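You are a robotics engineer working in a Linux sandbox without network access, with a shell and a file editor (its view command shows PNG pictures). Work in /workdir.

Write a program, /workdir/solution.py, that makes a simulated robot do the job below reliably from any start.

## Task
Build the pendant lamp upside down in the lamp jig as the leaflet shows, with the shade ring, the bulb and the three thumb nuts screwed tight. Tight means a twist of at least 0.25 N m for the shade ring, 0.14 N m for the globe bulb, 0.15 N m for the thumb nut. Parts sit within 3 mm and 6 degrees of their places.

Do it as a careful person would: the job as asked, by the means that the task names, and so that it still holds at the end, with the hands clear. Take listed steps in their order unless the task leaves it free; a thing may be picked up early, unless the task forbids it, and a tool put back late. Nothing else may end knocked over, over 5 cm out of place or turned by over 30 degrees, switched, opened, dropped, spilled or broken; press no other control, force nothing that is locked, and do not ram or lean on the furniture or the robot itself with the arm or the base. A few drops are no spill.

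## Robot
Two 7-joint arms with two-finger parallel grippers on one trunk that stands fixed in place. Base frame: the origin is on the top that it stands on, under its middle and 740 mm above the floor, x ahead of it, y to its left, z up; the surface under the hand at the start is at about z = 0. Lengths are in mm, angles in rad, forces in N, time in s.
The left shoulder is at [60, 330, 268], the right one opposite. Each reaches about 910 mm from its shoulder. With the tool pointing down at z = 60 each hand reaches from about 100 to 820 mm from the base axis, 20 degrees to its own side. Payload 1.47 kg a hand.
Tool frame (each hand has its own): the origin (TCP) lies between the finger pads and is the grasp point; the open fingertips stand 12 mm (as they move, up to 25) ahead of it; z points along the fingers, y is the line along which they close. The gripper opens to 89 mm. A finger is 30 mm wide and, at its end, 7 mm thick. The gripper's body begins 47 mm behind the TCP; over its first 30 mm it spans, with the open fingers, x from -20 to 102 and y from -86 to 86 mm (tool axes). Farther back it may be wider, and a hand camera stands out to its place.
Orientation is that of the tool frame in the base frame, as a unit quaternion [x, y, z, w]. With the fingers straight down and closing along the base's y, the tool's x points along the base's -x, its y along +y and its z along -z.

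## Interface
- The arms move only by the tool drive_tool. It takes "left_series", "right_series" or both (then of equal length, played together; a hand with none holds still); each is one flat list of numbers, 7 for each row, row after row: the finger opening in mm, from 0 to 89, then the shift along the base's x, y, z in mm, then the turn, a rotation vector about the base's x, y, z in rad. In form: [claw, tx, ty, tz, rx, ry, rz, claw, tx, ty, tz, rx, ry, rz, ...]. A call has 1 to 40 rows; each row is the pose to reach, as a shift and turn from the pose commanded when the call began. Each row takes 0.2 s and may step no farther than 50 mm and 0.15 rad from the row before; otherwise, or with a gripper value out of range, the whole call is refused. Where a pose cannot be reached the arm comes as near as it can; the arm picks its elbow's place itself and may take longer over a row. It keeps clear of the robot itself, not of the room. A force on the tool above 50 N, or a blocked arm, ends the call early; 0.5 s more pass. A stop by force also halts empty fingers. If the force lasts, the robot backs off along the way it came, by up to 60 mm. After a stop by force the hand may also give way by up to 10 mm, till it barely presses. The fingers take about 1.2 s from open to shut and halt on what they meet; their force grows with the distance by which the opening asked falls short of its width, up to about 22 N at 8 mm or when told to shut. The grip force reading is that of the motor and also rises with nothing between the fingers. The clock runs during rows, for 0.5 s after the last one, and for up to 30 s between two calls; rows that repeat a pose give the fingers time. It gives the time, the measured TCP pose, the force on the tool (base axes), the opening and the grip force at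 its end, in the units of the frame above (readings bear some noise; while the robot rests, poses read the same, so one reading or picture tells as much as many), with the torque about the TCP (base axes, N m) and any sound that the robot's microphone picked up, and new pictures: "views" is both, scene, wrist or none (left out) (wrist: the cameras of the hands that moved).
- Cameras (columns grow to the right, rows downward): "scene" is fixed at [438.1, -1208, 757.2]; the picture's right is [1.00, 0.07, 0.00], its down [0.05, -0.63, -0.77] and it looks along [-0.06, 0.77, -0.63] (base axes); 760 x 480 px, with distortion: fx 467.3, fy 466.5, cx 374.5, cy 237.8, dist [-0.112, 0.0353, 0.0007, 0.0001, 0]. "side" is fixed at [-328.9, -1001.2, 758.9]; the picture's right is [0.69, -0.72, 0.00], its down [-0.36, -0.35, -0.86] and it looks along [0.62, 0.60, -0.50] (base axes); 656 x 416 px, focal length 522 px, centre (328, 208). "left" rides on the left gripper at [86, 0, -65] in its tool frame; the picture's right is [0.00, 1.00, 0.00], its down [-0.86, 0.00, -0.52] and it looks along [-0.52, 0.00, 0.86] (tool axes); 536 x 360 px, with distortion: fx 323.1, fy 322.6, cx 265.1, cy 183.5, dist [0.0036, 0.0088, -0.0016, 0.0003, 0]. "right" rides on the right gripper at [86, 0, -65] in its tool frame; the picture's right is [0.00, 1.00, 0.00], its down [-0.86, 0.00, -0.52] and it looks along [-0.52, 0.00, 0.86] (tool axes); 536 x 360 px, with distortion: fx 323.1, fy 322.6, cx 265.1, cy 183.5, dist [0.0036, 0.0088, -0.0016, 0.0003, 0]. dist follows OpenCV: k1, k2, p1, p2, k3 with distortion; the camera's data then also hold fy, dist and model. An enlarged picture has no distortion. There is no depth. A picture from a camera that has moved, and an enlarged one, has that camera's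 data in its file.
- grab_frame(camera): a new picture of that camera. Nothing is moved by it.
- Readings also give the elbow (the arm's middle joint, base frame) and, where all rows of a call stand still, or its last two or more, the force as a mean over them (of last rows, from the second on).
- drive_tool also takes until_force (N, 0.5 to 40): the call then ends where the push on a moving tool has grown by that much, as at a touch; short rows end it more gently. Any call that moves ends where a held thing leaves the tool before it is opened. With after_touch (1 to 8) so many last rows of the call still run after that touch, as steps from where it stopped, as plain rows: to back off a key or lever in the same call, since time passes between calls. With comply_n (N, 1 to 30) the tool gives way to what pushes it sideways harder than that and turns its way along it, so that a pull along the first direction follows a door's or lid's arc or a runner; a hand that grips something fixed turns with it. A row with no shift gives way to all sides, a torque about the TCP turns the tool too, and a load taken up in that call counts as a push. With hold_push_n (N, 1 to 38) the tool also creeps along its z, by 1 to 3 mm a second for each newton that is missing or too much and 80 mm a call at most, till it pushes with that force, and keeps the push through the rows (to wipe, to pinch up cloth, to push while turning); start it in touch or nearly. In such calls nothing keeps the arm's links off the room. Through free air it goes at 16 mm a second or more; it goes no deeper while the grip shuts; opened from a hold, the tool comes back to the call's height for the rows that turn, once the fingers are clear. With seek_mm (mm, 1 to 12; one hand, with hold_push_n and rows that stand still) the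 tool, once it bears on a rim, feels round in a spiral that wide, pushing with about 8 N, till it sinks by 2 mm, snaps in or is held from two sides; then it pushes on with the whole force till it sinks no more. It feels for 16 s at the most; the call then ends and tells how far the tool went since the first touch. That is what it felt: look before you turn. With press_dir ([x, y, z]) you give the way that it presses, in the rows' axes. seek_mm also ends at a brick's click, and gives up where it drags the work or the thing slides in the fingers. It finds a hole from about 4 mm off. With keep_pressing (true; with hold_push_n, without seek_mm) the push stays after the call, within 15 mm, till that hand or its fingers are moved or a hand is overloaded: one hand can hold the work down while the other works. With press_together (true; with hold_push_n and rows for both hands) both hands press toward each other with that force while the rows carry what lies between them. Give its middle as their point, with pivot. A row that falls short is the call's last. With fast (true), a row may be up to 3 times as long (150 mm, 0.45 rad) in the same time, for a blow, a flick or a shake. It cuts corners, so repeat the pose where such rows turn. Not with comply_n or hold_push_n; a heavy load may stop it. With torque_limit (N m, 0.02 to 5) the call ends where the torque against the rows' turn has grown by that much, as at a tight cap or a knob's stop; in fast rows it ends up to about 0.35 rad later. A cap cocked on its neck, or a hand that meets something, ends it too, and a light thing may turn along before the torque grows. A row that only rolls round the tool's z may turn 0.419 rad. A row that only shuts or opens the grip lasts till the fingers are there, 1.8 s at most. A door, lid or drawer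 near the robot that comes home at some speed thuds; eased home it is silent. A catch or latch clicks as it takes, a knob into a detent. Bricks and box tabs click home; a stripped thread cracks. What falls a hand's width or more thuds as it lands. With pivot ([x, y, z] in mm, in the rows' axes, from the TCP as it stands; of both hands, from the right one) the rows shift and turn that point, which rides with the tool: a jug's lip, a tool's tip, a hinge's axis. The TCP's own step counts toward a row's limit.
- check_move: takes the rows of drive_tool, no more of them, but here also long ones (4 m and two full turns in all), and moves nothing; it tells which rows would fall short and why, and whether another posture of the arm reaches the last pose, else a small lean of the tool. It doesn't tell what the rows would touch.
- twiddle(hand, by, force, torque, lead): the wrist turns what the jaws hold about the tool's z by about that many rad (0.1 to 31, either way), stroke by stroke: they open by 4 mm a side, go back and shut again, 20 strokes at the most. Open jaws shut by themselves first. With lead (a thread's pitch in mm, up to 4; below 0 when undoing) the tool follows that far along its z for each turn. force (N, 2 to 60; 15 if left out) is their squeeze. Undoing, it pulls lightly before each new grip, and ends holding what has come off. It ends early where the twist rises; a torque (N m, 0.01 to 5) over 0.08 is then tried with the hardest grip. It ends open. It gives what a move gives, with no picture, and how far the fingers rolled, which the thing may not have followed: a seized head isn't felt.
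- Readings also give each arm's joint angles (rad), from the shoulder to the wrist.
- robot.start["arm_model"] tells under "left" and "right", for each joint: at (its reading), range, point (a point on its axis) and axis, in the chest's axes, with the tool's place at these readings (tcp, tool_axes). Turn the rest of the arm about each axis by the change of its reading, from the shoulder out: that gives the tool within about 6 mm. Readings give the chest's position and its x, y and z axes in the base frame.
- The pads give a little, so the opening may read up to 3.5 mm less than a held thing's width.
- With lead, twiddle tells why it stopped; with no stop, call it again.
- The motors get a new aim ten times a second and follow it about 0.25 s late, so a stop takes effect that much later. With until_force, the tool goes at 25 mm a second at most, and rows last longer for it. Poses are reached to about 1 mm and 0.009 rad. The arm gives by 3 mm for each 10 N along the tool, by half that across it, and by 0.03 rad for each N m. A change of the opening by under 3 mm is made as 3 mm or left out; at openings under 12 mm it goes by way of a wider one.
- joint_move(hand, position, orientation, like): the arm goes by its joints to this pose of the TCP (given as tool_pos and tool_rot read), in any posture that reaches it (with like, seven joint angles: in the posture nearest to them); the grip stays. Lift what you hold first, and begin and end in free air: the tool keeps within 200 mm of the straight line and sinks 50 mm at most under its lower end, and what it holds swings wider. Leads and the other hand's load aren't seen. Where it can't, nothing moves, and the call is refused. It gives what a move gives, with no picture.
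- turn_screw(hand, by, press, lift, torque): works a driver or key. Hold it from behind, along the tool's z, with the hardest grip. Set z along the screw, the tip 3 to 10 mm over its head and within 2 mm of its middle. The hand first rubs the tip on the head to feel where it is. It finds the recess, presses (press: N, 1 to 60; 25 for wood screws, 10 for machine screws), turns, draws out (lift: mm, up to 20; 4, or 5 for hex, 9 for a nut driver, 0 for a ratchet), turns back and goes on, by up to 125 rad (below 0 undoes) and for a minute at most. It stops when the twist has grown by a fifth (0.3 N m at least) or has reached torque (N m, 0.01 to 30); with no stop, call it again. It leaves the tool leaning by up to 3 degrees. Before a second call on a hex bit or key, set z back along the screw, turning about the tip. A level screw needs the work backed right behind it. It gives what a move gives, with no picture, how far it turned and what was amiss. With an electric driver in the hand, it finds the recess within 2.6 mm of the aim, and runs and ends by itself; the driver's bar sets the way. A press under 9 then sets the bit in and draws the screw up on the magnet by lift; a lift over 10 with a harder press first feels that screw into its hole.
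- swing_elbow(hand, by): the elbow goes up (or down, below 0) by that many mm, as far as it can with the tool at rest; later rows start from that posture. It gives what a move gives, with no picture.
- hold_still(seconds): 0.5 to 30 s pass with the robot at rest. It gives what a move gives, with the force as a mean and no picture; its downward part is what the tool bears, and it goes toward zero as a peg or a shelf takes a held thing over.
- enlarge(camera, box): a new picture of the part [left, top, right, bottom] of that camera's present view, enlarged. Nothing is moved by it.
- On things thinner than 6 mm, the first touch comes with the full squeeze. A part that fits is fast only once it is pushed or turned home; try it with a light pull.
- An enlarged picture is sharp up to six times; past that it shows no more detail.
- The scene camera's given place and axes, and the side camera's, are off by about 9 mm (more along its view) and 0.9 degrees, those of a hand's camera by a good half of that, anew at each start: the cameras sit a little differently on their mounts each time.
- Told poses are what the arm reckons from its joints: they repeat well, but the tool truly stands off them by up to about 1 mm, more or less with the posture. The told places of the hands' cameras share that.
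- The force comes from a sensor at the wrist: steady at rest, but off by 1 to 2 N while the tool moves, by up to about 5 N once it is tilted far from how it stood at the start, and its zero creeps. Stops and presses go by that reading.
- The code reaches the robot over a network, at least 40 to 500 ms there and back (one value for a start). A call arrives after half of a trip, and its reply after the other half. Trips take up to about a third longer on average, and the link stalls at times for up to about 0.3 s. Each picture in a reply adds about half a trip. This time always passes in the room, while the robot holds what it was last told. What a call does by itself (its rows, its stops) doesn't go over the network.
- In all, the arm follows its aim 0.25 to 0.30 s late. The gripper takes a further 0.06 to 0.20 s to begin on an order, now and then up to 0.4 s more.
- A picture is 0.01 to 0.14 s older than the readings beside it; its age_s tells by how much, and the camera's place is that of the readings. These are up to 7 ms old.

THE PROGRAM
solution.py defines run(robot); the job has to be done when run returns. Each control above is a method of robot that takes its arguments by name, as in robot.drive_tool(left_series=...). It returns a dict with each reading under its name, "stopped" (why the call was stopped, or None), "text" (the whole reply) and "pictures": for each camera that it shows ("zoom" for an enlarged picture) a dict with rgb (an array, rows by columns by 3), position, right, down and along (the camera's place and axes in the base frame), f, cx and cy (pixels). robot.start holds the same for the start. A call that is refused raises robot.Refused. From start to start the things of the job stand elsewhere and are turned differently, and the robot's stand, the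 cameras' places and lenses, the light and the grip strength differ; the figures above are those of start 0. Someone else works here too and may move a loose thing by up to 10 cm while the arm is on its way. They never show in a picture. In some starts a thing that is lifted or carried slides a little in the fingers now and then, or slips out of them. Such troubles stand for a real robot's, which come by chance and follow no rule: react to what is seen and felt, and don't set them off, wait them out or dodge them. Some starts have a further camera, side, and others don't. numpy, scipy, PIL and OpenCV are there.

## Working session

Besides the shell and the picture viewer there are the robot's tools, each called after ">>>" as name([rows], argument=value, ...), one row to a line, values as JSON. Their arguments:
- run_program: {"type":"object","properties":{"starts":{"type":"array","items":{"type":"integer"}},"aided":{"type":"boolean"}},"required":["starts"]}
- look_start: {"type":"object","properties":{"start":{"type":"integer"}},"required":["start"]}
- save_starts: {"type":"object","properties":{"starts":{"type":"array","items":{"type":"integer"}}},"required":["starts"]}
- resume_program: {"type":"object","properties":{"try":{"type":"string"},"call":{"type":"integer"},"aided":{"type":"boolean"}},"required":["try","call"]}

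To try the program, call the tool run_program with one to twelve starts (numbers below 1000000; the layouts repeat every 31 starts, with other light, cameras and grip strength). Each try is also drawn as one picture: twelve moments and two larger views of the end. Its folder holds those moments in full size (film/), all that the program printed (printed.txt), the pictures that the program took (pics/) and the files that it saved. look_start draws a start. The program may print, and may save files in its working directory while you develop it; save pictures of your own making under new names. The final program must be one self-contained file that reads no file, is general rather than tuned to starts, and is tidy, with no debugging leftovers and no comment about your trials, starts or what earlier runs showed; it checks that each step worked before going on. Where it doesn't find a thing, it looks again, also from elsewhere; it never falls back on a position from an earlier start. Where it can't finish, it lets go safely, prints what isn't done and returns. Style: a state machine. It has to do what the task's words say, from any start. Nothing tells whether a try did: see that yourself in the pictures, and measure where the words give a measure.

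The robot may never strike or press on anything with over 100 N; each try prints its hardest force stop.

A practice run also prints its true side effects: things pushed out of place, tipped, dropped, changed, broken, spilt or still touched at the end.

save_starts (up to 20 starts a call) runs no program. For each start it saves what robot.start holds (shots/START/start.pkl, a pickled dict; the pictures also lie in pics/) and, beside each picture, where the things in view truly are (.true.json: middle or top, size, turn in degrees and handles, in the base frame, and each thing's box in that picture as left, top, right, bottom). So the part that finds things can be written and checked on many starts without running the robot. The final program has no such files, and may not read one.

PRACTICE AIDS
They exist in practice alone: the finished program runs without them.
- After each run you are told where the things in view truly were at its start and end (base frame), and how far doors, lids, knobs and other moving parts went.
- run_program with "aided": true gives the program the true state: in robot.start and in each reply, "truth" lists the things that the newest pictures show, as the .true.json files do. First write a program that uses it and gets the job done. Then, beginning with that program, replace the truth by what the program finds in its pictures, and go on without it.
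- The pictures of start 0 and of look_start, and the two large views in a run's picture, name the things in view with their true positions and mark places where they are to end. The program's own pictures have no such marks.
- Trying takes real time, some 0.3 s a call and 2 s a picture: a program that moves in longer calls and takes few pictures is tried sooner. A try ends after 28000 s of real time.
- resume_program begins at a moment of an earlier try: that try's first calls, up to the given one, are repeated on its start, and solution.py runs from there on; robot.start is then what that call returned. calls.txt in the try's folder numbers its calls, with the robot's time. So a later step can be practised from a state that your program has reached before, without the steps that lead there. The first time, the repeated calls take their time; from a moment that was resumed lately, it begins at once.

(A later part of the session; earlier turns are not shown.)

```bash
cd /workdir; cat dev/src/10_geometry.py dev/src/15_shapes.py dev/src/20_picture.py
```

```text
from collections import Counter
from contextlib import contextmanager, suppress
from enum import Enum, auto
from functools import cached_property
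from itertools import islice, product
from typing import NamedTuple

import cv2
import numpy as np
from scipy import ndimage
from scipy.optimize import least_squares
from scipy.spatial.transform import Rotation

cv2.setNumThreads(1)

# ---------------------------------------------------------------------------
# Geometry (mm, rad)
# ---------------------------------------------------------------------------

X, Y, Z = np.eye(3)
DOWN = np.diag([-1.0, 1.0, -1.0])


def unit(v):
    v = np.asarray(v, float)
    return v / np.maximum(np.linalg.norm(v, axis=-1, keepdims=True), 1e-12)


def turn(vector):
    return Rotation.from_rotvec(vector).as_matrix()


def turn_vector(matrix):
    return Rotation.from_matrix(matrix).as_rotvec()


def swing(a, b):
    """The smallest rotation that takes direction a to direction b."""
    return turn(unit(np.cross(a, b) + 1e-9 * X) * angle_between(a, b))


def angle_between(a, b):
    return float(np.arccos(np.clip(unit(a) @ unit(b), -1, 1)))


def wrap(angle, period=2 * np.pi):
    return (angle + period / 2) % period - period / 2


def heading(angle):
    angle = np.asarray(angle, float)
    return np.stack([np.cos(angle), np.sin(angle), 0 * angle], -1)


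def flat_distance(a, b):
    return float(np.hypot(a[0] - b[0], a[1] - b[1]))


class Pose:
    def __init__(self, p=(0, 0, 0), R=np.eye(3)):
        self.p, self.R = np.array(p, float), np.array(R, float)

    def __mul__(self, other):
        return Pose(self.R @ other.p + self.p, self.R @ other.R)

    def __call__(self, points):
        return np.asarray(points, float) @ self.R.T + self.p

    def inverse(self):
        return Pose(-self.R.T @ self.p, self.R.T)

    def shifted(self, by):
        return Pose(self.p + by, self.R)

    def turned(self, rotation, about=None):
        about = self.p if about is None else about
        return Pose(about + rotation @ (self.p - about), rotation @ self.R)

    @property
    def axis(self):
        return self.R[:, 2]

    @property
    def yaw(self):
        return float(np.arctan2(self.R[1, 0], self.R[0, 0]))

    @property
    def tilt(self):
        return angle_between(self.axis, Z)


def upright(p, yaw=0.0):
    return Pose(p, turn(Z * yaw))


def tool_down(p, yaw):
    return Pose(p, turn(Z * yaw) @ DOWN)


# ---------------------------------------------------------------------------
# Solids: each gives a signed distance and the edges that an eye may see
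# ---------------------------------------------------------------------------

NOTHING = np.zeros((0, 3))


def around(count):
    return np.linspace(0, 2 * np.pi, count, endpoint=False)


class Lathe:
    """A solid of revolution about z. Rims are (r, z) circles that show; walls are chains whose outlines show."""

    def __init__(self, profile, rims=(), walls=(), at=(0, 0, 0), opaque=True):
        profile, self.rims, self.at = np.array(profile, float), rims, np.array(at, float)
        self.walls = [pair for chain in walls for pair in zip(chain, chain[1:])]
        self.bulky, self.opaque, self.cell = True, opaque, 0.25
        self.low, self.high = np.array([0.0, profile[:, 1].min() - 4]), profile.max(0) + 4
        mask = np.zeros(np.ceil((self.high - self.low) / self.cell).astype(int)[::-1] + 1, np.uint8)
        cv2.fillPoly(mask, [np.round((profile - self.low) / self.cell * 16).astype(np.int32)], 1, shift=4)
        outside, inside = (cv2.distanceTransform(m, cv2.DIST_L2, 5) for m in (1 - mask, mask))
        self.grid = (outside - np.maximum(inside - 1, 0)) * self.cell
        spokes = heading(around(8 + int(self.high[0] / 8)))
        corners = cv2.approxPolyDP(cv2.convexHull(profile.astype(np.float32)), 1.5, True)[:, 0]
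        self.hull = np.vstack([r * spokes + z * Z for r, z in corners if r > 0.25 * (self.high[0] - 4)]) + self.at

    def distance(self, points):
        points = points - self.at
        rz = np.stack([np.hypot(points[..., 0], points[..., 1]), points[..., 2]], -1)
        near = np.clip(rz, self.low, self.high)
        index = np.round((near - self.low) / self.cell).astype(int)
        return self.grid[index[..., 1], index[..., 0]] + np.linalg.norm(rz - near, axis=-1)

    def edges(self, eye):
        eye = eye - self.at
        points, tangents = [NOTHING], [NOTHING]
        for r, z in self.rims:
            angles = around(int(np.clip(3 * r, 24, 120)))
            points.append(r * heading(angles) + z * Z)
            tangents.append(heading(angles + np.pi / 2))
        reach, bearing = np.hypot(eye[0], eye[1]), np.arctan2(eye[1], eye[0])
        for (r0, z0), (r1, z1) in self.walls:
            dr, dz = r1 - r0, z1 - z0
            cosine = (r0 + dr * (eye[2] - z0) / dz) / max(reach, 1e-6)
            if abs(cosine) < 1:
                count = max(1, int(np.hypot(dr, dz) / 1.5))
                t = (np.arange(count)[:, None] + 0.5) / count
                for out in heading(bearing + np.arccos(cosine) * np.array([1, -1])):
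                    points.append((r0 + t * dr) * out + (z0 + t * dz) * Z)
                    tangents.append(np.tile(unit(dr * out + dz * Z), (count, 1)))
        return np.vstack(points) + self.at, np.vstack(tangents)


class Ball:
    bulky = opaque = True

    def __init__(self, at, radius):
        self.at, self.radius = np.array(at, float), radius
        self.hull = self.at + radius * unit([d for d in np.array(list(np.ndindex(3, 3, 3))) - 1 if d.any()])

    def distance(self, points):
        return np.linalg.norm(points - self.at, axis=-1) - self.radius

    def edges(self, eye):
        sight, sine = unit(eye - self.at), self.radius / np.linalg.norm(eye - self.at)
        ring = heading(around(80)) @ swing(Z, sight).T
        return self.at + self.radius * (sine * sight + np.sqrt(1 - sine ** 2) * ring), np.cross(sight, ring)


class Slab:
    """A box; shows is 'all', 'top' (the edges of its upper face) or None. One that is not solid is a slot."""

    def __init__(self, low, high, shows=None, pose=Pose(), solid=True):
        self.low, self.high = np.minimum(low, high).astype(float), np.maximum(low, high).astype(float)
        self.shows, self.pose, self.bulky, self.opaque = shows, pose, solid, solid
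        self.hull = pose(self.low + (self.high - self.low) * np.array(list(np.ndindex(2, 2, 2))))

    def distance(self, points):
        d = np.abs((points - self.pose.p) @ self.pose.R - (self.low + self.high) / 2) - (self.high - self.low) / 2
        return np.linalg.norm(np.maximum(d, 0), axis=-1) + np.minimum(d.max(-1), 0)

    def edges(self, eye):
        points, tangents = [NOTHING], [NOTHING]
        size = self.high - self.low
        for axis in range(3) if self.shows else ():
            count = int(np.clip(size[axis] / 1.5, 2, 30))
            for corner in np.ndindex(2, 2, 2):
                if not corner[axis] and (self.shows == 'all' or corner[2]):
                    steps = np.outer((np.arange(count) + 0.75) / (count + 0.5), np.eye(3)[axis])
                    points.append(self.low + size * (corner + steps))
                    tangents.append(np.tile(np.eye(3)[axis], (count, 1)))
        return self.pose(np.vstack(points)), np.vstack(tangents) @ self.pose.R.T


class Wire:
    """A thin rod through these points; it shows, but hides nothing."""
    bulky = opaque = False
    hull = NOTHING

    def __init__(self, points, radius):
        self.points, self.tangents, self.radius = (points[1:] + points[:-1]) / 2, unit(np.diff(points, axis=0)), radius

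    def edges(self, eye):
        aside = self.radius * unit(np.cross(self.tangents, eye - self.points))
        return np.vstack([self.points + aside, self.points - aside]), np.vstack([self.tangents] * 2)


class Shape:
    def __init__(self, *solids):
        self.solids = solids
        self.hull = np.vstack([solid.hull for solid in solids])
        self.middle = (self.hull.min(0) + self.hull.max(0)) / 2
        self.extent = np.linalg.norm(self.hull - self.middle, axis=1).max() + 2

    def distance(self, points, to_sight=False):
        return np.min([solid.distance(points) for solid in self.solids
                       if (solid.opaque if to_sight else solid.bulky)], 0)

    def edges(self, eye):
        points, tangents = zip(*(solid.edges(eye) for solid in self.solids))
        return np.vstack(points), np.vstack(tangents)


class Thing:
    def __init__(self, kind, pose, shape=None):
        self.kind, self.pose, self.shape = kind, pose, shape or SHAPES[kind]

    @property
    def middle(self):
        return self.pose(self.shape.middle)

    def distance(self, points, to_sight=False):
        return self.shape.distance((points - self.pose.p) @ self.pose.R, to_sight)


# ---------------------------------------------------------------------------
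# The things on the bench; each frame sits on the axis, at the underside
# ---------------------------------------------------------------------------

def tube(inner, outer, height, bevel=1.0, at=(0, 0, 0)):
    outside = [(outer, bevel), (outer, height - bevel)]
    top = [(outer - bevel, height), (inner + bevel, height), (inner, height - bevel)]
    return Lathe([(inner, 0), (outer - bevel, 0)] + outside + top, outside + top, [outside] * (height > 8), at)


JIG_TOP, TAB, SOCKET_TOP = 45.0, 30.0, 102.0
SHADE_RIM, STUD_CIRCLE, STUD_TOP = 80.0, 109.0, 94.0
GLOBE, GLOBE_RADIUS = 61.0, 23.0
KNOB_FOOT, KNOB_TOP = 52.0, 69.0
STUDS = STUD_CIRCLE * heading(around(3))
LEAFLET_FACE = Pose(R=turn(Y * np.radians(35)))

BOWL = [(41 + 58.5 * np.sin(a), 80 - 80 * np.cos(a)) for a in np.linspace(0, 1.533, 16)]
NECK = [(12.7, 4.5), (12.7, 21.5), (13.2, 22), (13.8, 27), (15.7, 34), (20, 49)]
ARCH = np.linspace(0.14, np.pi / 2, 22)[:, None]

SHAPES = {
    'jig': Shape(Slab((-45, -40, 0), (45, 40, JIG_TOP), 'top'), Slab((-60, -11, 0), (60, 11, 6)),
                 Slab((-13.8, -3.7, 20), (13.8, 3.7, JIG_TOP), 'top', solid=False)),
    'block': Shape(Slab((-75, -35, 0), (75, 35, 38), 'top')),
    'rest': Shape(Slab((-37.5, -37.5, 0), (37.5, 37.5, 3), 'top'),
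                  *(Slab((12 * side, -37.5, 0), (20 * side, 37.5, 15), 'top') for side in (1, -1))),
    'leaflet': Shape(Slab((0, -210, 0), (120, 210, 322), pose=LEAFLET_FACE),
                     *(Wire(LEAFLET_FACE(np.linspace(a, b, 40)), 0) for a, b in (
                         ((0, -210, 2), (0, 210, 2)), ((0, -210, 2), (0, -210, 200)), ((0, 210, 2), (0, 210, 200))))),
    'socket': Shape(Lathe([(0, TAB), (23.3, TAB), (24.3, 31), (24.3, 35), (23.3, 36), (19, 36), (19, 82), (18, 82), (18, 101),
                           (17, SOCKET_TOP), (14.3, SOCKET_TOP), (13.5, 101), (13.5, 75), (0, 75)],
                          [(18, 101), (17, SOCKET_TOP), (13.5, 101), (24.3, 35), (24.3, 31), (19, 36)],
                          [[(19, 37), (19, 81)], [(18.3, 84), (18.3, 100)]]),
                    Slab((-13, -3, 0), (13, 3, TAB), 'all')),
    'sleeve': Shape(tube(19.6, 27, 32)),
    'collar': Shape(tube(19.6, 29, 12)),
    'washer': Shape(tube(19.6, 28, 4, 0.6)),
    'ring': Shape(tube(19.4, 28, 14)),
    'nut': Shape(tube(3.3, 11, 16)),
    'bulb': Shape(Ball((0, 0, GLOBE), GLOBE_RADIUS),
                  Lathe([(0, 0), (5, 0), (11.7, 3.5)] + NECK + [(0, 49)], [(12.3, 4), (13.2, 22)], [NECK])),
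    'shade': Shape(Lathe([(19.7, 0)] + BOWL + [(120, 77), (120, 80), (98, 80)] + [(r - 1.5, z + 2 - z / 40) for r, z in BOWL[::-1]]
                         + [(19.7, 2)], [(98, 80), (120, 80), (19.7, 2)], [BOWL]),
                   *(Lathe([(0, 80), (3, 80), (3, 93), (2, STUD_TOP), (0, STUD_TOP)], [(2.8, 93.3)], [[(3, 81), (3, 93)]], at)
                     for at in STUDS)),
    'stud': Shape(Lathe([(0, 80), (11, 80), (11, 83), (3, 83), (3, 93), (2, STUD_TOP), (0, STUD_TOP)],
                        [(11, 82.5), (2.8, 93.3), (2, STUD_TOP)], [[(3, 84), (3, 93)]])),
    'guard': Shape(Lathe([(0, 46), (60, 36), (92, 0), (100, 0), (90, 26), (62, 44), (0, 55)], opaque=False),
                   Lathe([(0, KNOB_FOOT), (12, KNOB_FOOT), (12, 68), (11, KNOB_TOP), (0, KNOB_TOP)],
                         [(12, 68), (11, KNOB_TOP)], [[(12, 55), (12, 68)]]),
                   Wire(97 * heading(np.linspace(0, 2 * np.pi, 91)) + 1.5 * Z, 2.0),
                   *(Wire(97 * np.sin(ARCH) * heading(a + np.pi / 6) + (1.5 + 52 * np.cos(ARCH)) * Z, 1.5) for a in around(6)),
                   *(tube(3.7, 11, 3, 0.7, at) for at in STUDS)),
}


# ---------------------------------------------------------------------------
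# Pictures and the fitting of edges
# ---------------------------------------------------------------------------

PITCH = np.radians(31.15)
NOMINAL_MOUNT = Pose((86.25, 0, -64.6), [[0, -np.cos(PITCH), -np.sin(PITCH)], [1, 0, 0],
                                         [0, -np.sin(PITCH), np.cos(PITCH)]])


def ramp(value, low, high):
    return np.clip((value - low) / (high - low), 0, 1)


class Picture:
    """A picture from a hand's camera, freed of its distortion; the eye tells the mount and the table's tones."""

    def __init__(self, data, tool_place, opening, eye):
        self.matrix = np.array([[data['f'], 0, data['cx']], [0, data.get('fy', data['f']), data['cy']], [0, 0, 1]], float)
        rgb = np.ascontiguousarray(np.asarray(data['rgb'])[..., :3])
        self.size = np.array(rgb.shape[1::-1])
        maps = cv2.initUndistortRectifyMap(self.matrix, np.array(data.get('dist', np.zeros(5)), float), None, self.matrix,
                                           rgb.shape[1::-1], cv2.CV_32FC1)
        self.rgb = cv2.remap(rgb, *maps, cv2.INTER_CUBIC, borderMode=cv2.BORDER_REPLICATE)
        axes = turn(turn_vector(np.column_stack([data['right'], data['down'], data['along']])))
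        self.tool, self.opening, self.eye = Pose(tool_place, axes @ NOMINAL_MOUNT.R.T), opening, eye
        self.fingers = Thing('fingers', self.tool, Shape(*finger_solids(opening)))

    @cached_property
    def camera(self):
        return self.tool * self.eye.mount

    def project(self, points, camera=None):
        camera = camera or self.camera
        v = (np.asarray(points, float) - camera.p) @ camera.R @ self.matrix.T
        return np.clip(v[..., :2] / np.maximum(v[..., 2:], 1e-3), -9999, 9999)

    def contains(self, uv, border=2):
        return np.all((uv >= border) & (uv <= self.size - 1 - border), -1)

    @cached_property
    def tones(self):
        """Brightness and two colour contrasts, on a logarithmic scale."""
        r, g, b = np.log(cv2.GaussianBlur(self.rgb.astype(np.float32), (0, 0), 0.6) + 14).transpose(2, 0, 1)
        return np.dstack([(r + g + b) / 3, 1.2 * (r - g), 0.6 * (r + g) - 1.2 * b])

    @cached_property
    def colours(self):
        """How far each pixel is of each colour, as against the table top."""
        light, red, yellow = (self.tones - self.eye.table).transpose(2, 0, 1)
        grey, gold = ramp(-red - yellow, 0.12, 0.28), ramp(yellow, 0.14, 0.32) * ramp(-red, -0.35, -0.2)
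        return {'white': grey * ramp(light, -0.25, 0.15), 'black': grey * ramp(-light, 0.05, 0.3), 'gold': gold,
                'red': ramp(red, 0.2, 0.45), 'wood': (1 - grey) * (1 - gold) * ramp(light, -0.1, 0.3)}

    def outline(self, points):
        """1 within the outline of the convex body with these corners."""
        corners = cv2.convexHull(np.round(self.project(points) * 8).astype(np.int32))
        return cv2.fillConvexPoly(np.zeros(self.rgb.shape[:2], np.float32), corners, 1, shift=3)

    @cached_property
    def unhidden(self):
        """1 where the fingers leave the view free."""
        hidden = np.max([self.outline(self.tool(solid.hull)) for solid in self.fingers.shape.solids], 0)
        return cv2.erode(1 - hidden, np.ones((7, 7)))

    def sees(self, points, things):
        """Which points lie in the picture and are hidden neither by these things nor by the fingers."""
        seen = self.contains(self.project(points), 4) & ((points - self.camera.p) @ self.camera.axis > 20)
        rays = unit(self.camera.p - points)
        for thing in [*things, self.fingers]:
            along = ((thing.middle - points) * rays).sum(1)
            half = thing.shape.extent ** 2 - ((thing.middle - points) ** 2).sum(1) + along ** 2
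            half = np.sqrt(np.maximum(half, 0))
            t, end = np.maximum(along - half, 0.8), np.minimum(along + half, np.linalg.norm(self.camera.p - points, axis=1))
            slack = 1.0 if thing is self.fingers else -0.3
            for _ in range(60):
                live = np.flatnonzero(seen & (t < end))
                if not len(live):
                    break
                free = thing.distance(points[live] + t[live, None] * rays[live], True) - slack
                seen[live[free < 0]] = False
                t[live] += np.maximum(free, 1.0)
        return seen


def sample(image, uv):
    uv = np.asarray(uv, np.float32)
    return cv2.remap(image, uv[..., 0], uv[..., 1], cv2.INTER_LINEAR, borderMode=cv2.BORDER_REPLICATE)


class Freedom:
    """The ways in which a pose is in doubt: spreads of shifts (mm) and turns (rad) in the axes of a frame."""

    def __init__(self, frame, shifts, turns=(0, 0, 0)):
        spreads = np.array([*shifts, *turns], float)
        self.pivot = frame.p
        self.twists = (np.kron(np.eye(2), frame.R.T) * spreads[:, None])[spreads > 0]

    def moved(self, pose, amounts):
        twist = amounts @ self.twists
        return pose.turned(turn(twist[3:]), self.pivot).shifted(twist[:3])


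STEP = 0.5


def edge_evidence(picture, thing, poses, others, reach):
    """For each visible edge point of the thing at poses[0]: how much the picture looks like an edge at offsets
    across it, and by how many pixels each of the further poses moves it."""
    local, tangents = thing.shape.edges(poses[0].inverse()(picture.camera.p))
    seen = picture.sees(poses[0](local), [Thing(thing.kind, poses[0], thing.shape), *others])
    offsets = np.arange(-reach - 1, reach + 1.1, STEP)
    if not seen.any():
        return np.zeros((0, len(offsets) - 4)), np.zeros((0, len(poses) - 1))
    local, tangents = local[seen], tangents[seen]
    uv = picture.project(poses[0](local))
    along = unit(picture.project(poses[0](local + 0.1 * tangents)) - uv)
    across = along[:, ::-1] * (1, -1)
    lines = uv[:, None] + offsets[:, None] * across[:, None]
    tones = sum(sample(picture.tones, lines + k * along[:, None]) for k in (-1.2, 0, 1.2)) / 3
    slope = np.linalg.norm(tones[:, 3:-1] - tones[:, 1:-3], axis=-1)
    evidence = slope / (ndimage.maximum_filter1d(slope, 9, axis=1) + 0.06)
    moves = [((picture.project(pose(local)) - uv) * across).sum(1) for pose in poses[1:]]
    return evidence ** 2, np.column_stack(moves)


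def fit(thing, pictures, freedom, others=()):
    """The pose within the freedom at which the thing's edges show best, how well they do, and how many were seen."""
    count = len(freedom.twists)
    amounts, spread = np.zeros(count), np.eye(count)
    random = np.random.default_rng(0)
    others = [other for other in others if other is not thing]
    for reach in (40, 8, 4):
        poses = [freedom.moved(thing.pose, amounts + 0.02 * way) for way in np.vstack([np.zeros(count), np.eye(count)])]
        evidence, moves = (np.vstack(part) for part in zip(*(edge_evidence(p, thing, poses, others, reach) for p in pictures)))
        if len(evidence) < 12:
            return thing.pose, 0.0, len(evidence)
        moves, rows, centre = moves / 0.02, np.arange(len(evidence)), amounts
        mean_square = moves.T @ moves / len(moves)
        for width in {40: (16, 9, 5, 3), 8: (2.5, 1.4, 0.8), 4: (0.6, 0.3, 0.15)}[reach]:
            spread = np.linalg.cholesky(np.linalg.inv(mean_square / width ** 2 + np.eye(count) * max(0.5, 2 / width)))
            widest = np.sqrt(np.diag(spread.T @ mean_square @ spread)).max()
            smooth = ndimage.gaussian_filter1d(evidence, max(0.3, 0.1 * widest * min(count, 4) ** 0.5) / STEP, axis=1)
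            smooth /= np.sqrt(np.maximum(smooth.max(1, keepdims=True), 0.3))
            tries = amounts + np.vstack([np.zeros(count), random.standard_normal((250 * count, count)) @ spread.T])
            index = np.clip(((tries - centre) @ moves.T + reach) / STEP, 0, evidence.shape[1] - 1.001)
            low = index.astype(int)
            scores = (smooth[rows, low] * (1 + low - index) + smooth[rows, low + 1] * (index - low)).mean(1)
            scores -= 0.5 * (tries ** 2).sum(1) / (1.5 * len(rows) + 60)
            amounts = tries[np.argsort(-scores)[:1 if width > 1 else 6]].mean(0)
    index = np.round(((amounts - centre) @ moves.T + reach) / STEP).astype(int).clip(0, evidence.shape[1] - 1)
    return freedom.moved(thing.pose, amounts), float(ndimage.maximum_filter1d(evidence, 3, axis=1)[rows, index].mean()), len(rows)
```

```bash
cd /workdir; cat dev/src/45_bench.py dev/src/50_arm.py
```

```text
# ---------------------------------------------------------------------------
# The bench, as far as it is known
# ---------------------------------------------------------------------------

def mast_distance(points):
    foot = np.hypot(np.maximum(np.hypot(points[..., 0], points[..., 1]) - 65, 0), np.maximum(points[..., 2] - 140, 0))
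    return np.minimum(foot, np.hypot(points[..., 0] + 20, points[..., 1]) - 35)


def column_distance(points, shoulder):
    return np.hypot(np.hypot(points[..., 0] - shoulder[0], points[..., 1] - shoulder[1]),
                    np.maximum(points[..., 2] - shoulder[2], 0)) - np.where(points[..., 2] > 140, 122, 70)


class Bench:
    """The things that have been seen, and bounds within which the room is known to be free."""

    def __init__(self):
        self.things, self.shoulders = [], []
        self.left_bound, self.front_bound = 520.0, 650.0

    def all(self, kind):
        return [thing for thing in self.things if thing.kind == kind]

    def one(self, kind):
        return next(iter(self.all(kind)), None)

    def besides(self, *things):
        return [thing for thing in self.things if thing not in things]

    def add(self, thing):
        self.things.append(thing)
        self.left_bound = max(self.left_bound, thing.middle[1] + 190)
        if thing.kind == 'leaflet':
            self.front_bound = thing.pose.p[0] + 200

    def distance(self, points, ignore=()):
        """Distance to the nearest thing."""
        distance = np.full(points.shape[:-1], 130.0)
        for thing in self.besides(*ignore):
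            near = np.linalg.norm(points - thing.middle, axis=-1) < thing.shape.extent + 130
            if near.any():
                distance[near] = np.minimum(distance[near], thing.distance(points[near]))
        return distance

    def wall_distance(self, points):
        return np.minimum(self.left_bound - points[..., 1], self.front_bound - points[..., 0])

    def open_top(self, points):
        """Which points of the table top are taken neither by the robot nor by the leaflet."""
        free = np.min([mast_distance(points), *(column_distance(points, shoulder) for shoulder in self.shoulders)], 0) > 10
        for leaflet in self.all('leaflet'):
            ahead, aside, _ = np.moveaxis(leaflet.pose.inverse()(points), -1, 0)
            free &= ahead < np.where(np.abs(aside) < 215, 30, 150)
        return free


@contextmanager
def imagining(poses):
    """Lets things have other poses for a while."""
    real = {thing: thing.pose for thing in poses}
    try:
        for thing, pose in poses.items():
            thing.pose = pose
        yield
    finally:
        for thing, pose in real.items():
            thing.pose = pose


# ---------------------------------------------------------------------------
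# One arm: readings, straight moves, planned travel
# ---------------------------------------------------------------------------

YAWS = around(24)
TOUCH, HOVER = 4.0, 80.0


class Trouble(Exception):
    """A step did not work as planned."""


class Approach(NamedTuple):
    """A goal for the tool, the pose from which it is driven to, and the posture there."""
    cost: float
    goal: Pose
    hover: Pose
    joints: np.ndarray


class Link:
    """The robot, with its newest readings."""

    def __init__(self, robot):
        self.robot, self.reading = robot, dict(robot.start)

    def call(self, control, **arguments):
        try:
            reply = getattr(self.robot, control)(**arguments)
        except self.robot.Refused as refusal:
            return {'stopped': f'refused: {refusal}'}
        if 'left_tool_pos' in reply:
            self.reading = reply
        return reply


class Arm:
    def __init__(self, link, side, bench):
        self.link, self.side, self.bench, self.eye = link, side, bench, Eye()
        chest = Pose(link.reading['chest position'], np.array(link.reading['chest axes']).T)
        self.chain = Chain(link.reading['arm_model'][side], chest)
        bench.shoulders.append(self.chain.shoulder)
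        self.opening = min(89.0, self.gap)
        self.other = self.load = self.grasp = None
        self.parked, self.barred, self.known_postures = False, [], {}

    def read(self, name):
        return np.array(self.link.reading[f'{self.side}_{name}'], float)

    @property
    def pose(self):
        return Pose(self.read('tool_pos'), Rotation.from_quat(self.read('tool_rot')).as_matrix())

    @property
    def joints(self):
        return self.read('joint angles')

    @property
    def gap(self):
        return float(self.read('finger_gap'))

    def look(self):
        reply = self.link.call('grab_frame', camera=self.side)
        self.expect(reply.get('stopped'))
        return Picture(reply['pictures'][self.side], self.pose.p, self.gap, self.eye)

    # -- straight moves

    def expect(self, stopped):
        """Raises unless the call ran to its end."""
        if stopped:
            raise Trouble(stopped)

    def act(self, control, **arguments):
        """Makes a call that moves this arm; gives why it was stopped, if it was."""
        self.parked = False
        stopped = self.link.call(control, **arguments)['stopped']
        if self.load is not None:
            self.load.pose = self.pose * self.grasp
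        return stopped

    def play(self, rows, **options):
        """Plays rows of (shift, turn vector) at the present opening."""
        series = [float(value) for shift, spin in rows for value in (self.opening, *shift, *spin)]
        return self.act('drive_tool', **{self.side + '_series': series}, **options)

    def shift(self, by, spin=(0, 0, 0), step=40.0, rest=0, **options):
        by, spin = np.array(by, float), np.array(spin, float)
        count = int(np.clip(np.ceil(max(np.linalg.norm(by) / step, np.linalg.norm(spin) / 0.14)), 1, 40 - rest))
        shares = np.minimum(np.arange(1, count + rest + 1) / count, 1)
        return self.play([(by * share, spin * share) for share in shares], **options)

    def drive(self, goal, **options):
        return self.shift(goal.p - self.pose.p, turn_vector(goal.R @ self.pose.R.T), **options)

    def settle(self, goal):
        """Drives to the goal and takes up what the arm misses it by."""
        for _ in range(3):
            self.expect(self.drive(goal, step=20))
            if np.linalg.norm(goal.p - self.pose.p) + 60 * np.linalg.norm(turn_vector(goal.R @ self.pose.R.T)) < 0.6:
                break

    def feel(self, goal, direction, step):
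        """Creeps along the line to the goal till something bears on the tool; gives how far short it ended."""
        unloaded, short = self.read('force'), (goal.p - self.pose.p) @ direction
        for _ in range(20):
            remainder, before = max(short - 12 * step, 0), short
            stopped = self.drive(goal.shifted(-direction * remainder), step=step, until_force=TOUCH)
            if stopped and 'as much as was asked' not in stopped:
                raise Trouble(stopped)
            short = (goal.p - self.pose.p) @ direction
            if before - short < 0.8 or not (stopped or remainder) or (unloaded - self.read('force')) @ direction > 2.2:
                break
        return short

    def set_opening(self, opening):
        opening = float(np.clip(opening, 0, 89))
        if abs(opening - self.gap) > 2 or abs(opening - self.opening) > 2:
            self.opening = opening
            self.shift((0, 0, 0), rest=1)

    def take(self, thing):
        self.load, self.grasp = thing, self.pose.inverse() * thing.pose

    def holds(self):
        return self.load is not None and self.gap > self.opening + 3.5

    def let_go(self, opening):
        """Opens the fingers and draws them back from what they held."""
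        self.load = None
        self.set_opening(opening)
        if self.pose.p[2] < 290:
            self.expect(self.shift(-HOVER * self.pose.axis, step=20))

    # -- clearance

    def balls(self):
        """The balls of the hand, and the corners of its load."""
        if self.load is None:
            return hand_balls(self.gap)
        hull = self.grasp(self.load.shape.hull)
        return np.vstack([hand_balls(self.gap), np.column_stack([hull, np.zeros(len(hull))])])

    def bulk(self, q, balls):
        """Centres and radii of the balls of the links and, after them, of the hand, in these postures."""
        place, frame, _, _ = self.chain.forward(q)
        links, radii = self.chain.link_balls(q)
        return np.hstack([links, balls[:, :3] @ frame.transpose(0, 2, 1) + place[:, None]]), np.append(radii, balls[:, 3])

    def arm_room(self, q, balls, ignore=(), mind_other=False):
        """Least clearance, in each posture, of the links from things and of the whole arm from walls and robot."""
        centres, radii = self.bulk(q, balls[(balls[:, 3] > 8) | (balls[:, 3] == 0)])
        free = np.min([self.bench.wall_distance(centres), mast_distance(centres),
                       column_distance(centres, self.other.chain.shoulder)], 0)
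        links, wrist = centres[:, :LINK_BALLS], LINK_BALLS - 3
        free[:, wrist:] = np.minimum(free[:, wrist:], column_distance(centres[:, wrist:], self.chain.shoulder))
        free[:, :LINK_BALLS] = np.min([free[:, :LINK_BALLS], self.bench.distance(links, ignore), links[..., 2]], 0)
        if mind_other:
            far, far_radii = self.other.bulk(self.other.joints, self.other.balls())
            free = np.minimum(free, (np.linalg.norm(centres[:, :, None] - far[0], axis=-1) - far_radii).min(2))
        return (free - radii).min(1)

    def hand_room(self, goal, hover, openings, ignore):
        """Least clearance of the hand at the goal, on its way back or up from there, and above the hover."""
        balls = np.vstack([hand_balls(opening) for opening in openings])
        centres, radii = goal(balls[:, :3]), balls[:, 3]
        if (centres[:, 2] - radii - 8 * (radii > 8)).min() < -1.5:
            return -np.inf
        ways = np.array([-goal.axis * d for d in (0, 12, 28, 48, 70)] + [Z * 20, Z * 45]
                        + [hover.p - goal.p + Z * d for d in (0, 25, 50, 75, 100)])
        return (self.bench.distance(centres + ways[:, None], ignore) - radii - 4 * (radii > 8)).min()

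    # -- postures

    def postures(self, goal, ignore=()):
        """(cost, joints) of the postures that reach the goal, best first."""
        key = (*np.round(goal.p / 4), *np.round(goal.axis * 40))
        if key not in self.known_postures:
            self.known_postures[key] = self.chain.postures(goal.p, goal.R)
        if not len(self.known_postures[key]):
            return []
        q = self.chain.rolled(self.known_postures[key], goal.R)
        free, slack = self.arm_room(q, hand_balls(60), ignore), self.chain.slack(q)
        cost = (0.5 * q[:, 2] ** 2 + 0.05 * np.abs(q - self.joints).sum(1) + np.maximum(0, 40 - free) / 20
                + 6 * np.maximum(0, 0.45 - slack[:, 6]) + 6 * np.maximum(0, 0.25 - slack[:, :6].min(1))
                + 4 * np.maximum(0, 1.3 - q[:, 3]) + 3 * np.clip(0.35 - q[:, 5], 0, 0.5))
        usable = (free > 0) & (slack.min(1) > 0.08) & (q[:, 3] > 0.5)
        return [(cost[k], q[k]) for k in np.argsort(cost) if usable[k]]

    def follow(self, q, goal):
        """The joints that a straight move from q to the goal would end in, or None."""
        place, frame, _, _ = self.chain.forward(q)
        spin = turn_vector(goal.R @ frame[0].T)
        count = int(max(1, np.linalg.norm(goal.p - place[0]) / 50, np.linalg.norm(spin) / 0.2))
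        q = np.atleast_2d(q)
        for share in np.arange(1, count + 1) / count:
            q, arrived = self.chain.solve(q, place[0] + (goal.p - place[0]) * share, turn(spin * share) @ frame[0],
                                          list(range(7)), rounds=8)
            if not arrived[0] or self.chain.slack(q).min() < -0.02 or q[0, 3] < 0.42:
                return None
        return q[0]

    def is_barred(self, goal):
        return any(np.linalg.norm(goal.p - bar.p) < 5 and np.allclose(goal.R, bar.R, atol=0.4) and goal.axis @ bar.axis > 0.99
                   for bar in self.barred)

    def approaches(self, goals, back=0.0, up=0.0, openings=(), ignore=(), enough=24):
        """Yields the ways to these (cost, goal), best first, each from a hover that far back or up."""
        rated = []
        for cost, goal in goals:
            hover = goal.shifted(up * Z - back * goal.axis)
            room = self.hand_room(goal, hover, openings, ignore) if openings else 99
            if room > 0.5 and not self.is_barred(goal):
                rated.append((cost + max(0, 14 - room) / 4, goal, hover))
        rated.sort(key=lambda way: way[0])
        for first in range(0, len(rated), enough):
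            ways = [(cost + more, goal, hover, q) for cost, goal, hover in rated[first:first + enough]
                    for more, q in self.postures(goal, ignore)[:2]]
            for cost, goal, hover, q in sorted(ways, key=lambda way: way[0]):
                q = self.follow(q, hover)
                if q is not None and self.arm_room(q, hand_balls(60), ignore)[0] > 0:
                    yield Approach(cost, goal, hover, q)

    # -- travel

    def clearances(self, q):
        """In each posture: the room of hand and load among the things, and that of the arm in the room."""
        balls = self.balls()
        centres, radii = self.bulk(q, balls)
        centres, radii = centres[:, LINK_BALLS:], radii[LINK_BALLS:]
        room = (np.minimum(self.bench.distance(centres, [self.load]), centres[..., 2]) - radii).min(1)
        return room, self.arm_room(q, balls, [self.load], mind_other=True)

    def can_swing(self, start, end):
        """Whether a move by the joints stays near the straight line, clear of all, and the shade about level."""
        shares = np.linspace(0, 1, int(4 + np.abs(end - start).max() / 0.04))[:, None]
        q = start + (end - start) * shares
        place, frame, _, _ = self.chain.forward(q)
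        if np.linalg.norm(place - place[0] - (place[-1] - place[0]) * shares, axis=1).max() > 190:
            return False
        if place[:, 2].min() < place[[0, -1], 2].min() - 45:
            return False
        if self.load is not None and self.load.kind == 'shade' and (frame @ self.grasp.axis)[:, 2].min() < np.cos(0.4):
            return False
        room, free = self.clearances(q)
        return room.min() > 20 and free.min() > min(10, free[0] - 3, max(free[-1] - 3, 0))

    def ascent(self, pose, q, back=0.0):
        """The poses and joints on a way back and then straight up, for as far as it is free."""
        corner = pose.shifted(-back * pose.axis)
        poses = [pose.shifted(-d * pose.axis) for d in np.arange(0, back, 15)]
        first, joints = len(poses), []
        poses += [corner.shifted(Z * d) for d in np.arange(0, max(420 - corner.p[2], 1), 15)]
        for pose in poses:
            q = self.follow(q, pose) if joints else q
            if q is None:
                break
            joints.append(q)
        room, free = self.clearances(np.array(joints))
        blocked = (room < min(3, room[0] - 1.5)) | (free < min(0, free[0] - 3))
        return list(zip(poses, joints))[first:blocked.argmax() if blocked.any() else None]

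    def waypoints(self, *poses):
        """Postures high up, in front of the shoulder and toward these poses, by way of which a swing may go."""
        shoulder, found = self.chain.shoulder * (X + Y), []
        for pose, place in product(poses, [shoulder + 400 * X, *(pose.p * (X + Y) for pose in poses)]):
            reach = np.clip(flat_distance(place, shoulder), 330, 520)
            q = self.chain.postures(shoulder + reach * unit(place - shoulder) + 350 * Z, pose.R)
            found += list(self.chain.rolled(q, pose.R)) if len(q) else []
        return sorted((q for q in found if self.chain.slack(q).min() > 0.08), key=lambda q: abs(q[2]) + abs(q[4]) / 2)[:24]

    def route(self, goal, q):
        """The lowest way to the goal: (straight legs, postures to swing to, the pose that those end in)."""
        def stage(stages, height):
            return next((stage for stage in stages if stage[0].p[2] >= height), stages[-1])

        descent = self.ascent(goal, q)
        ascents = [stages for stages in (self.ascent(self.pose, self.joints, back) for back in (0, 45, 90)) if stages]
        for stages in ascents:
            for height in np.arange(min(stages[0][0].p[2], goal.p[2]), 420, 15):
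                (up, start), (over, end) = stage(stages, height), stage(descent, height)
                if self.can_swing(start, end):
                    return [stages[0][0], up], [end], over
        waypoints = self.waypoints(self.pose, goal)
        for stages, height in product(ascents, (260, 340, 420)):
            (up, start), (over, end) = stage(stages, height), stage(descent, height)
            firsts = [way for way in waypoints if self.can_swing(start, way)][:6]
            lasts = [way for way in waypoints if firsts and self.can_swing(way, end)][:6]
            for first, last in sorted(product(firsts, lasts), key=lambda pair: pair[0] is not pair[1]):
                if first is last or self.can_swing(first, last):
                    return [stages[0][0], up], [first, end] if first is last else [first, last, end], over
        return None

    def swing_to(self, pose, q):
        return self.act('joint_move', hand=self.side, position=pose.p.tolist(), like=q.tolist(),
                        orientation=Rotation.from_matrix(pose.R).as_quat().tolist())

    def travel(self, approach):
        """Brings the tool to the approach's hover; False if there is no way."""
        route = self.route(approach.hover, approach.joints)
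        if route is None:
            return False
        legs, stops, over = route
        for leg in legs:
            if np.linalg.norm(leg.p - self.pose.p) > 3:
                self.expect(self.drive(leg))
        for stop in stops:
            place, frame, _, _ = self.chain.forward(stop)
            stopped = self.swing_to(over if stop is stops[-1] else Pose(place[0], frame[0]), stop)
            if stopped and stopped.startswith('refused'):
                return False
            self.expect(stopped)
        if over.p[2] > approach.hover.p[2] + 2:
            self.expect(self.drive(approach.hover))
        return np.linalg.norm(self.pose.p - approach.hover.p) < 6

    def go(self, approaches):
        """Travels to the first of the approaches that can be got to."""
        for approach in islice(approaches, 8):
            if self.travel(approach):
                return approach
        raise Trouble(f'the {self.side} hand finds no way')

    def go_above(self, place):
        return self.go(self.approaches([(0, tool_down(place, yaw)) for yaw in YAWS]))

    def look_around(self, place):
        """Four pictures from above the place, a quarter turn apart."""
        self.set_opening(89)
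        self.go_above(place)
        q, pose, pictures = self.joints, self.pose, []
        sense = self.chain.forward(q)[3][0, 6, 2]
        for roll in np.array([-2.36, -0.79, 0.79, 2.36]) * (1 if q[6] < 0 else -1):
            self.expect(self.swing_to(pose.turned(turn(Z * (roll - q[6]) * sense)), np.append(q[:6], roll)))
            pictures.append(self.look())
        return pictures

    def park(self):
        """Out of the other arm's way, as far to its own side as the room allows."""
        if not self.parked:
            shoulder = self.chain.shoulder
            places = [shoulder * (X + Y) + 400 * heading(b * np.sign(shoulder[1])) + 370 * Z for b in (1.0, 0.55, 0.05)]
            self.go(self.approaches([(3 * k, tool_down(place, yaw)) for k, place in enumerate(places) for yaw in YAWS]))
            self.parked = True
```

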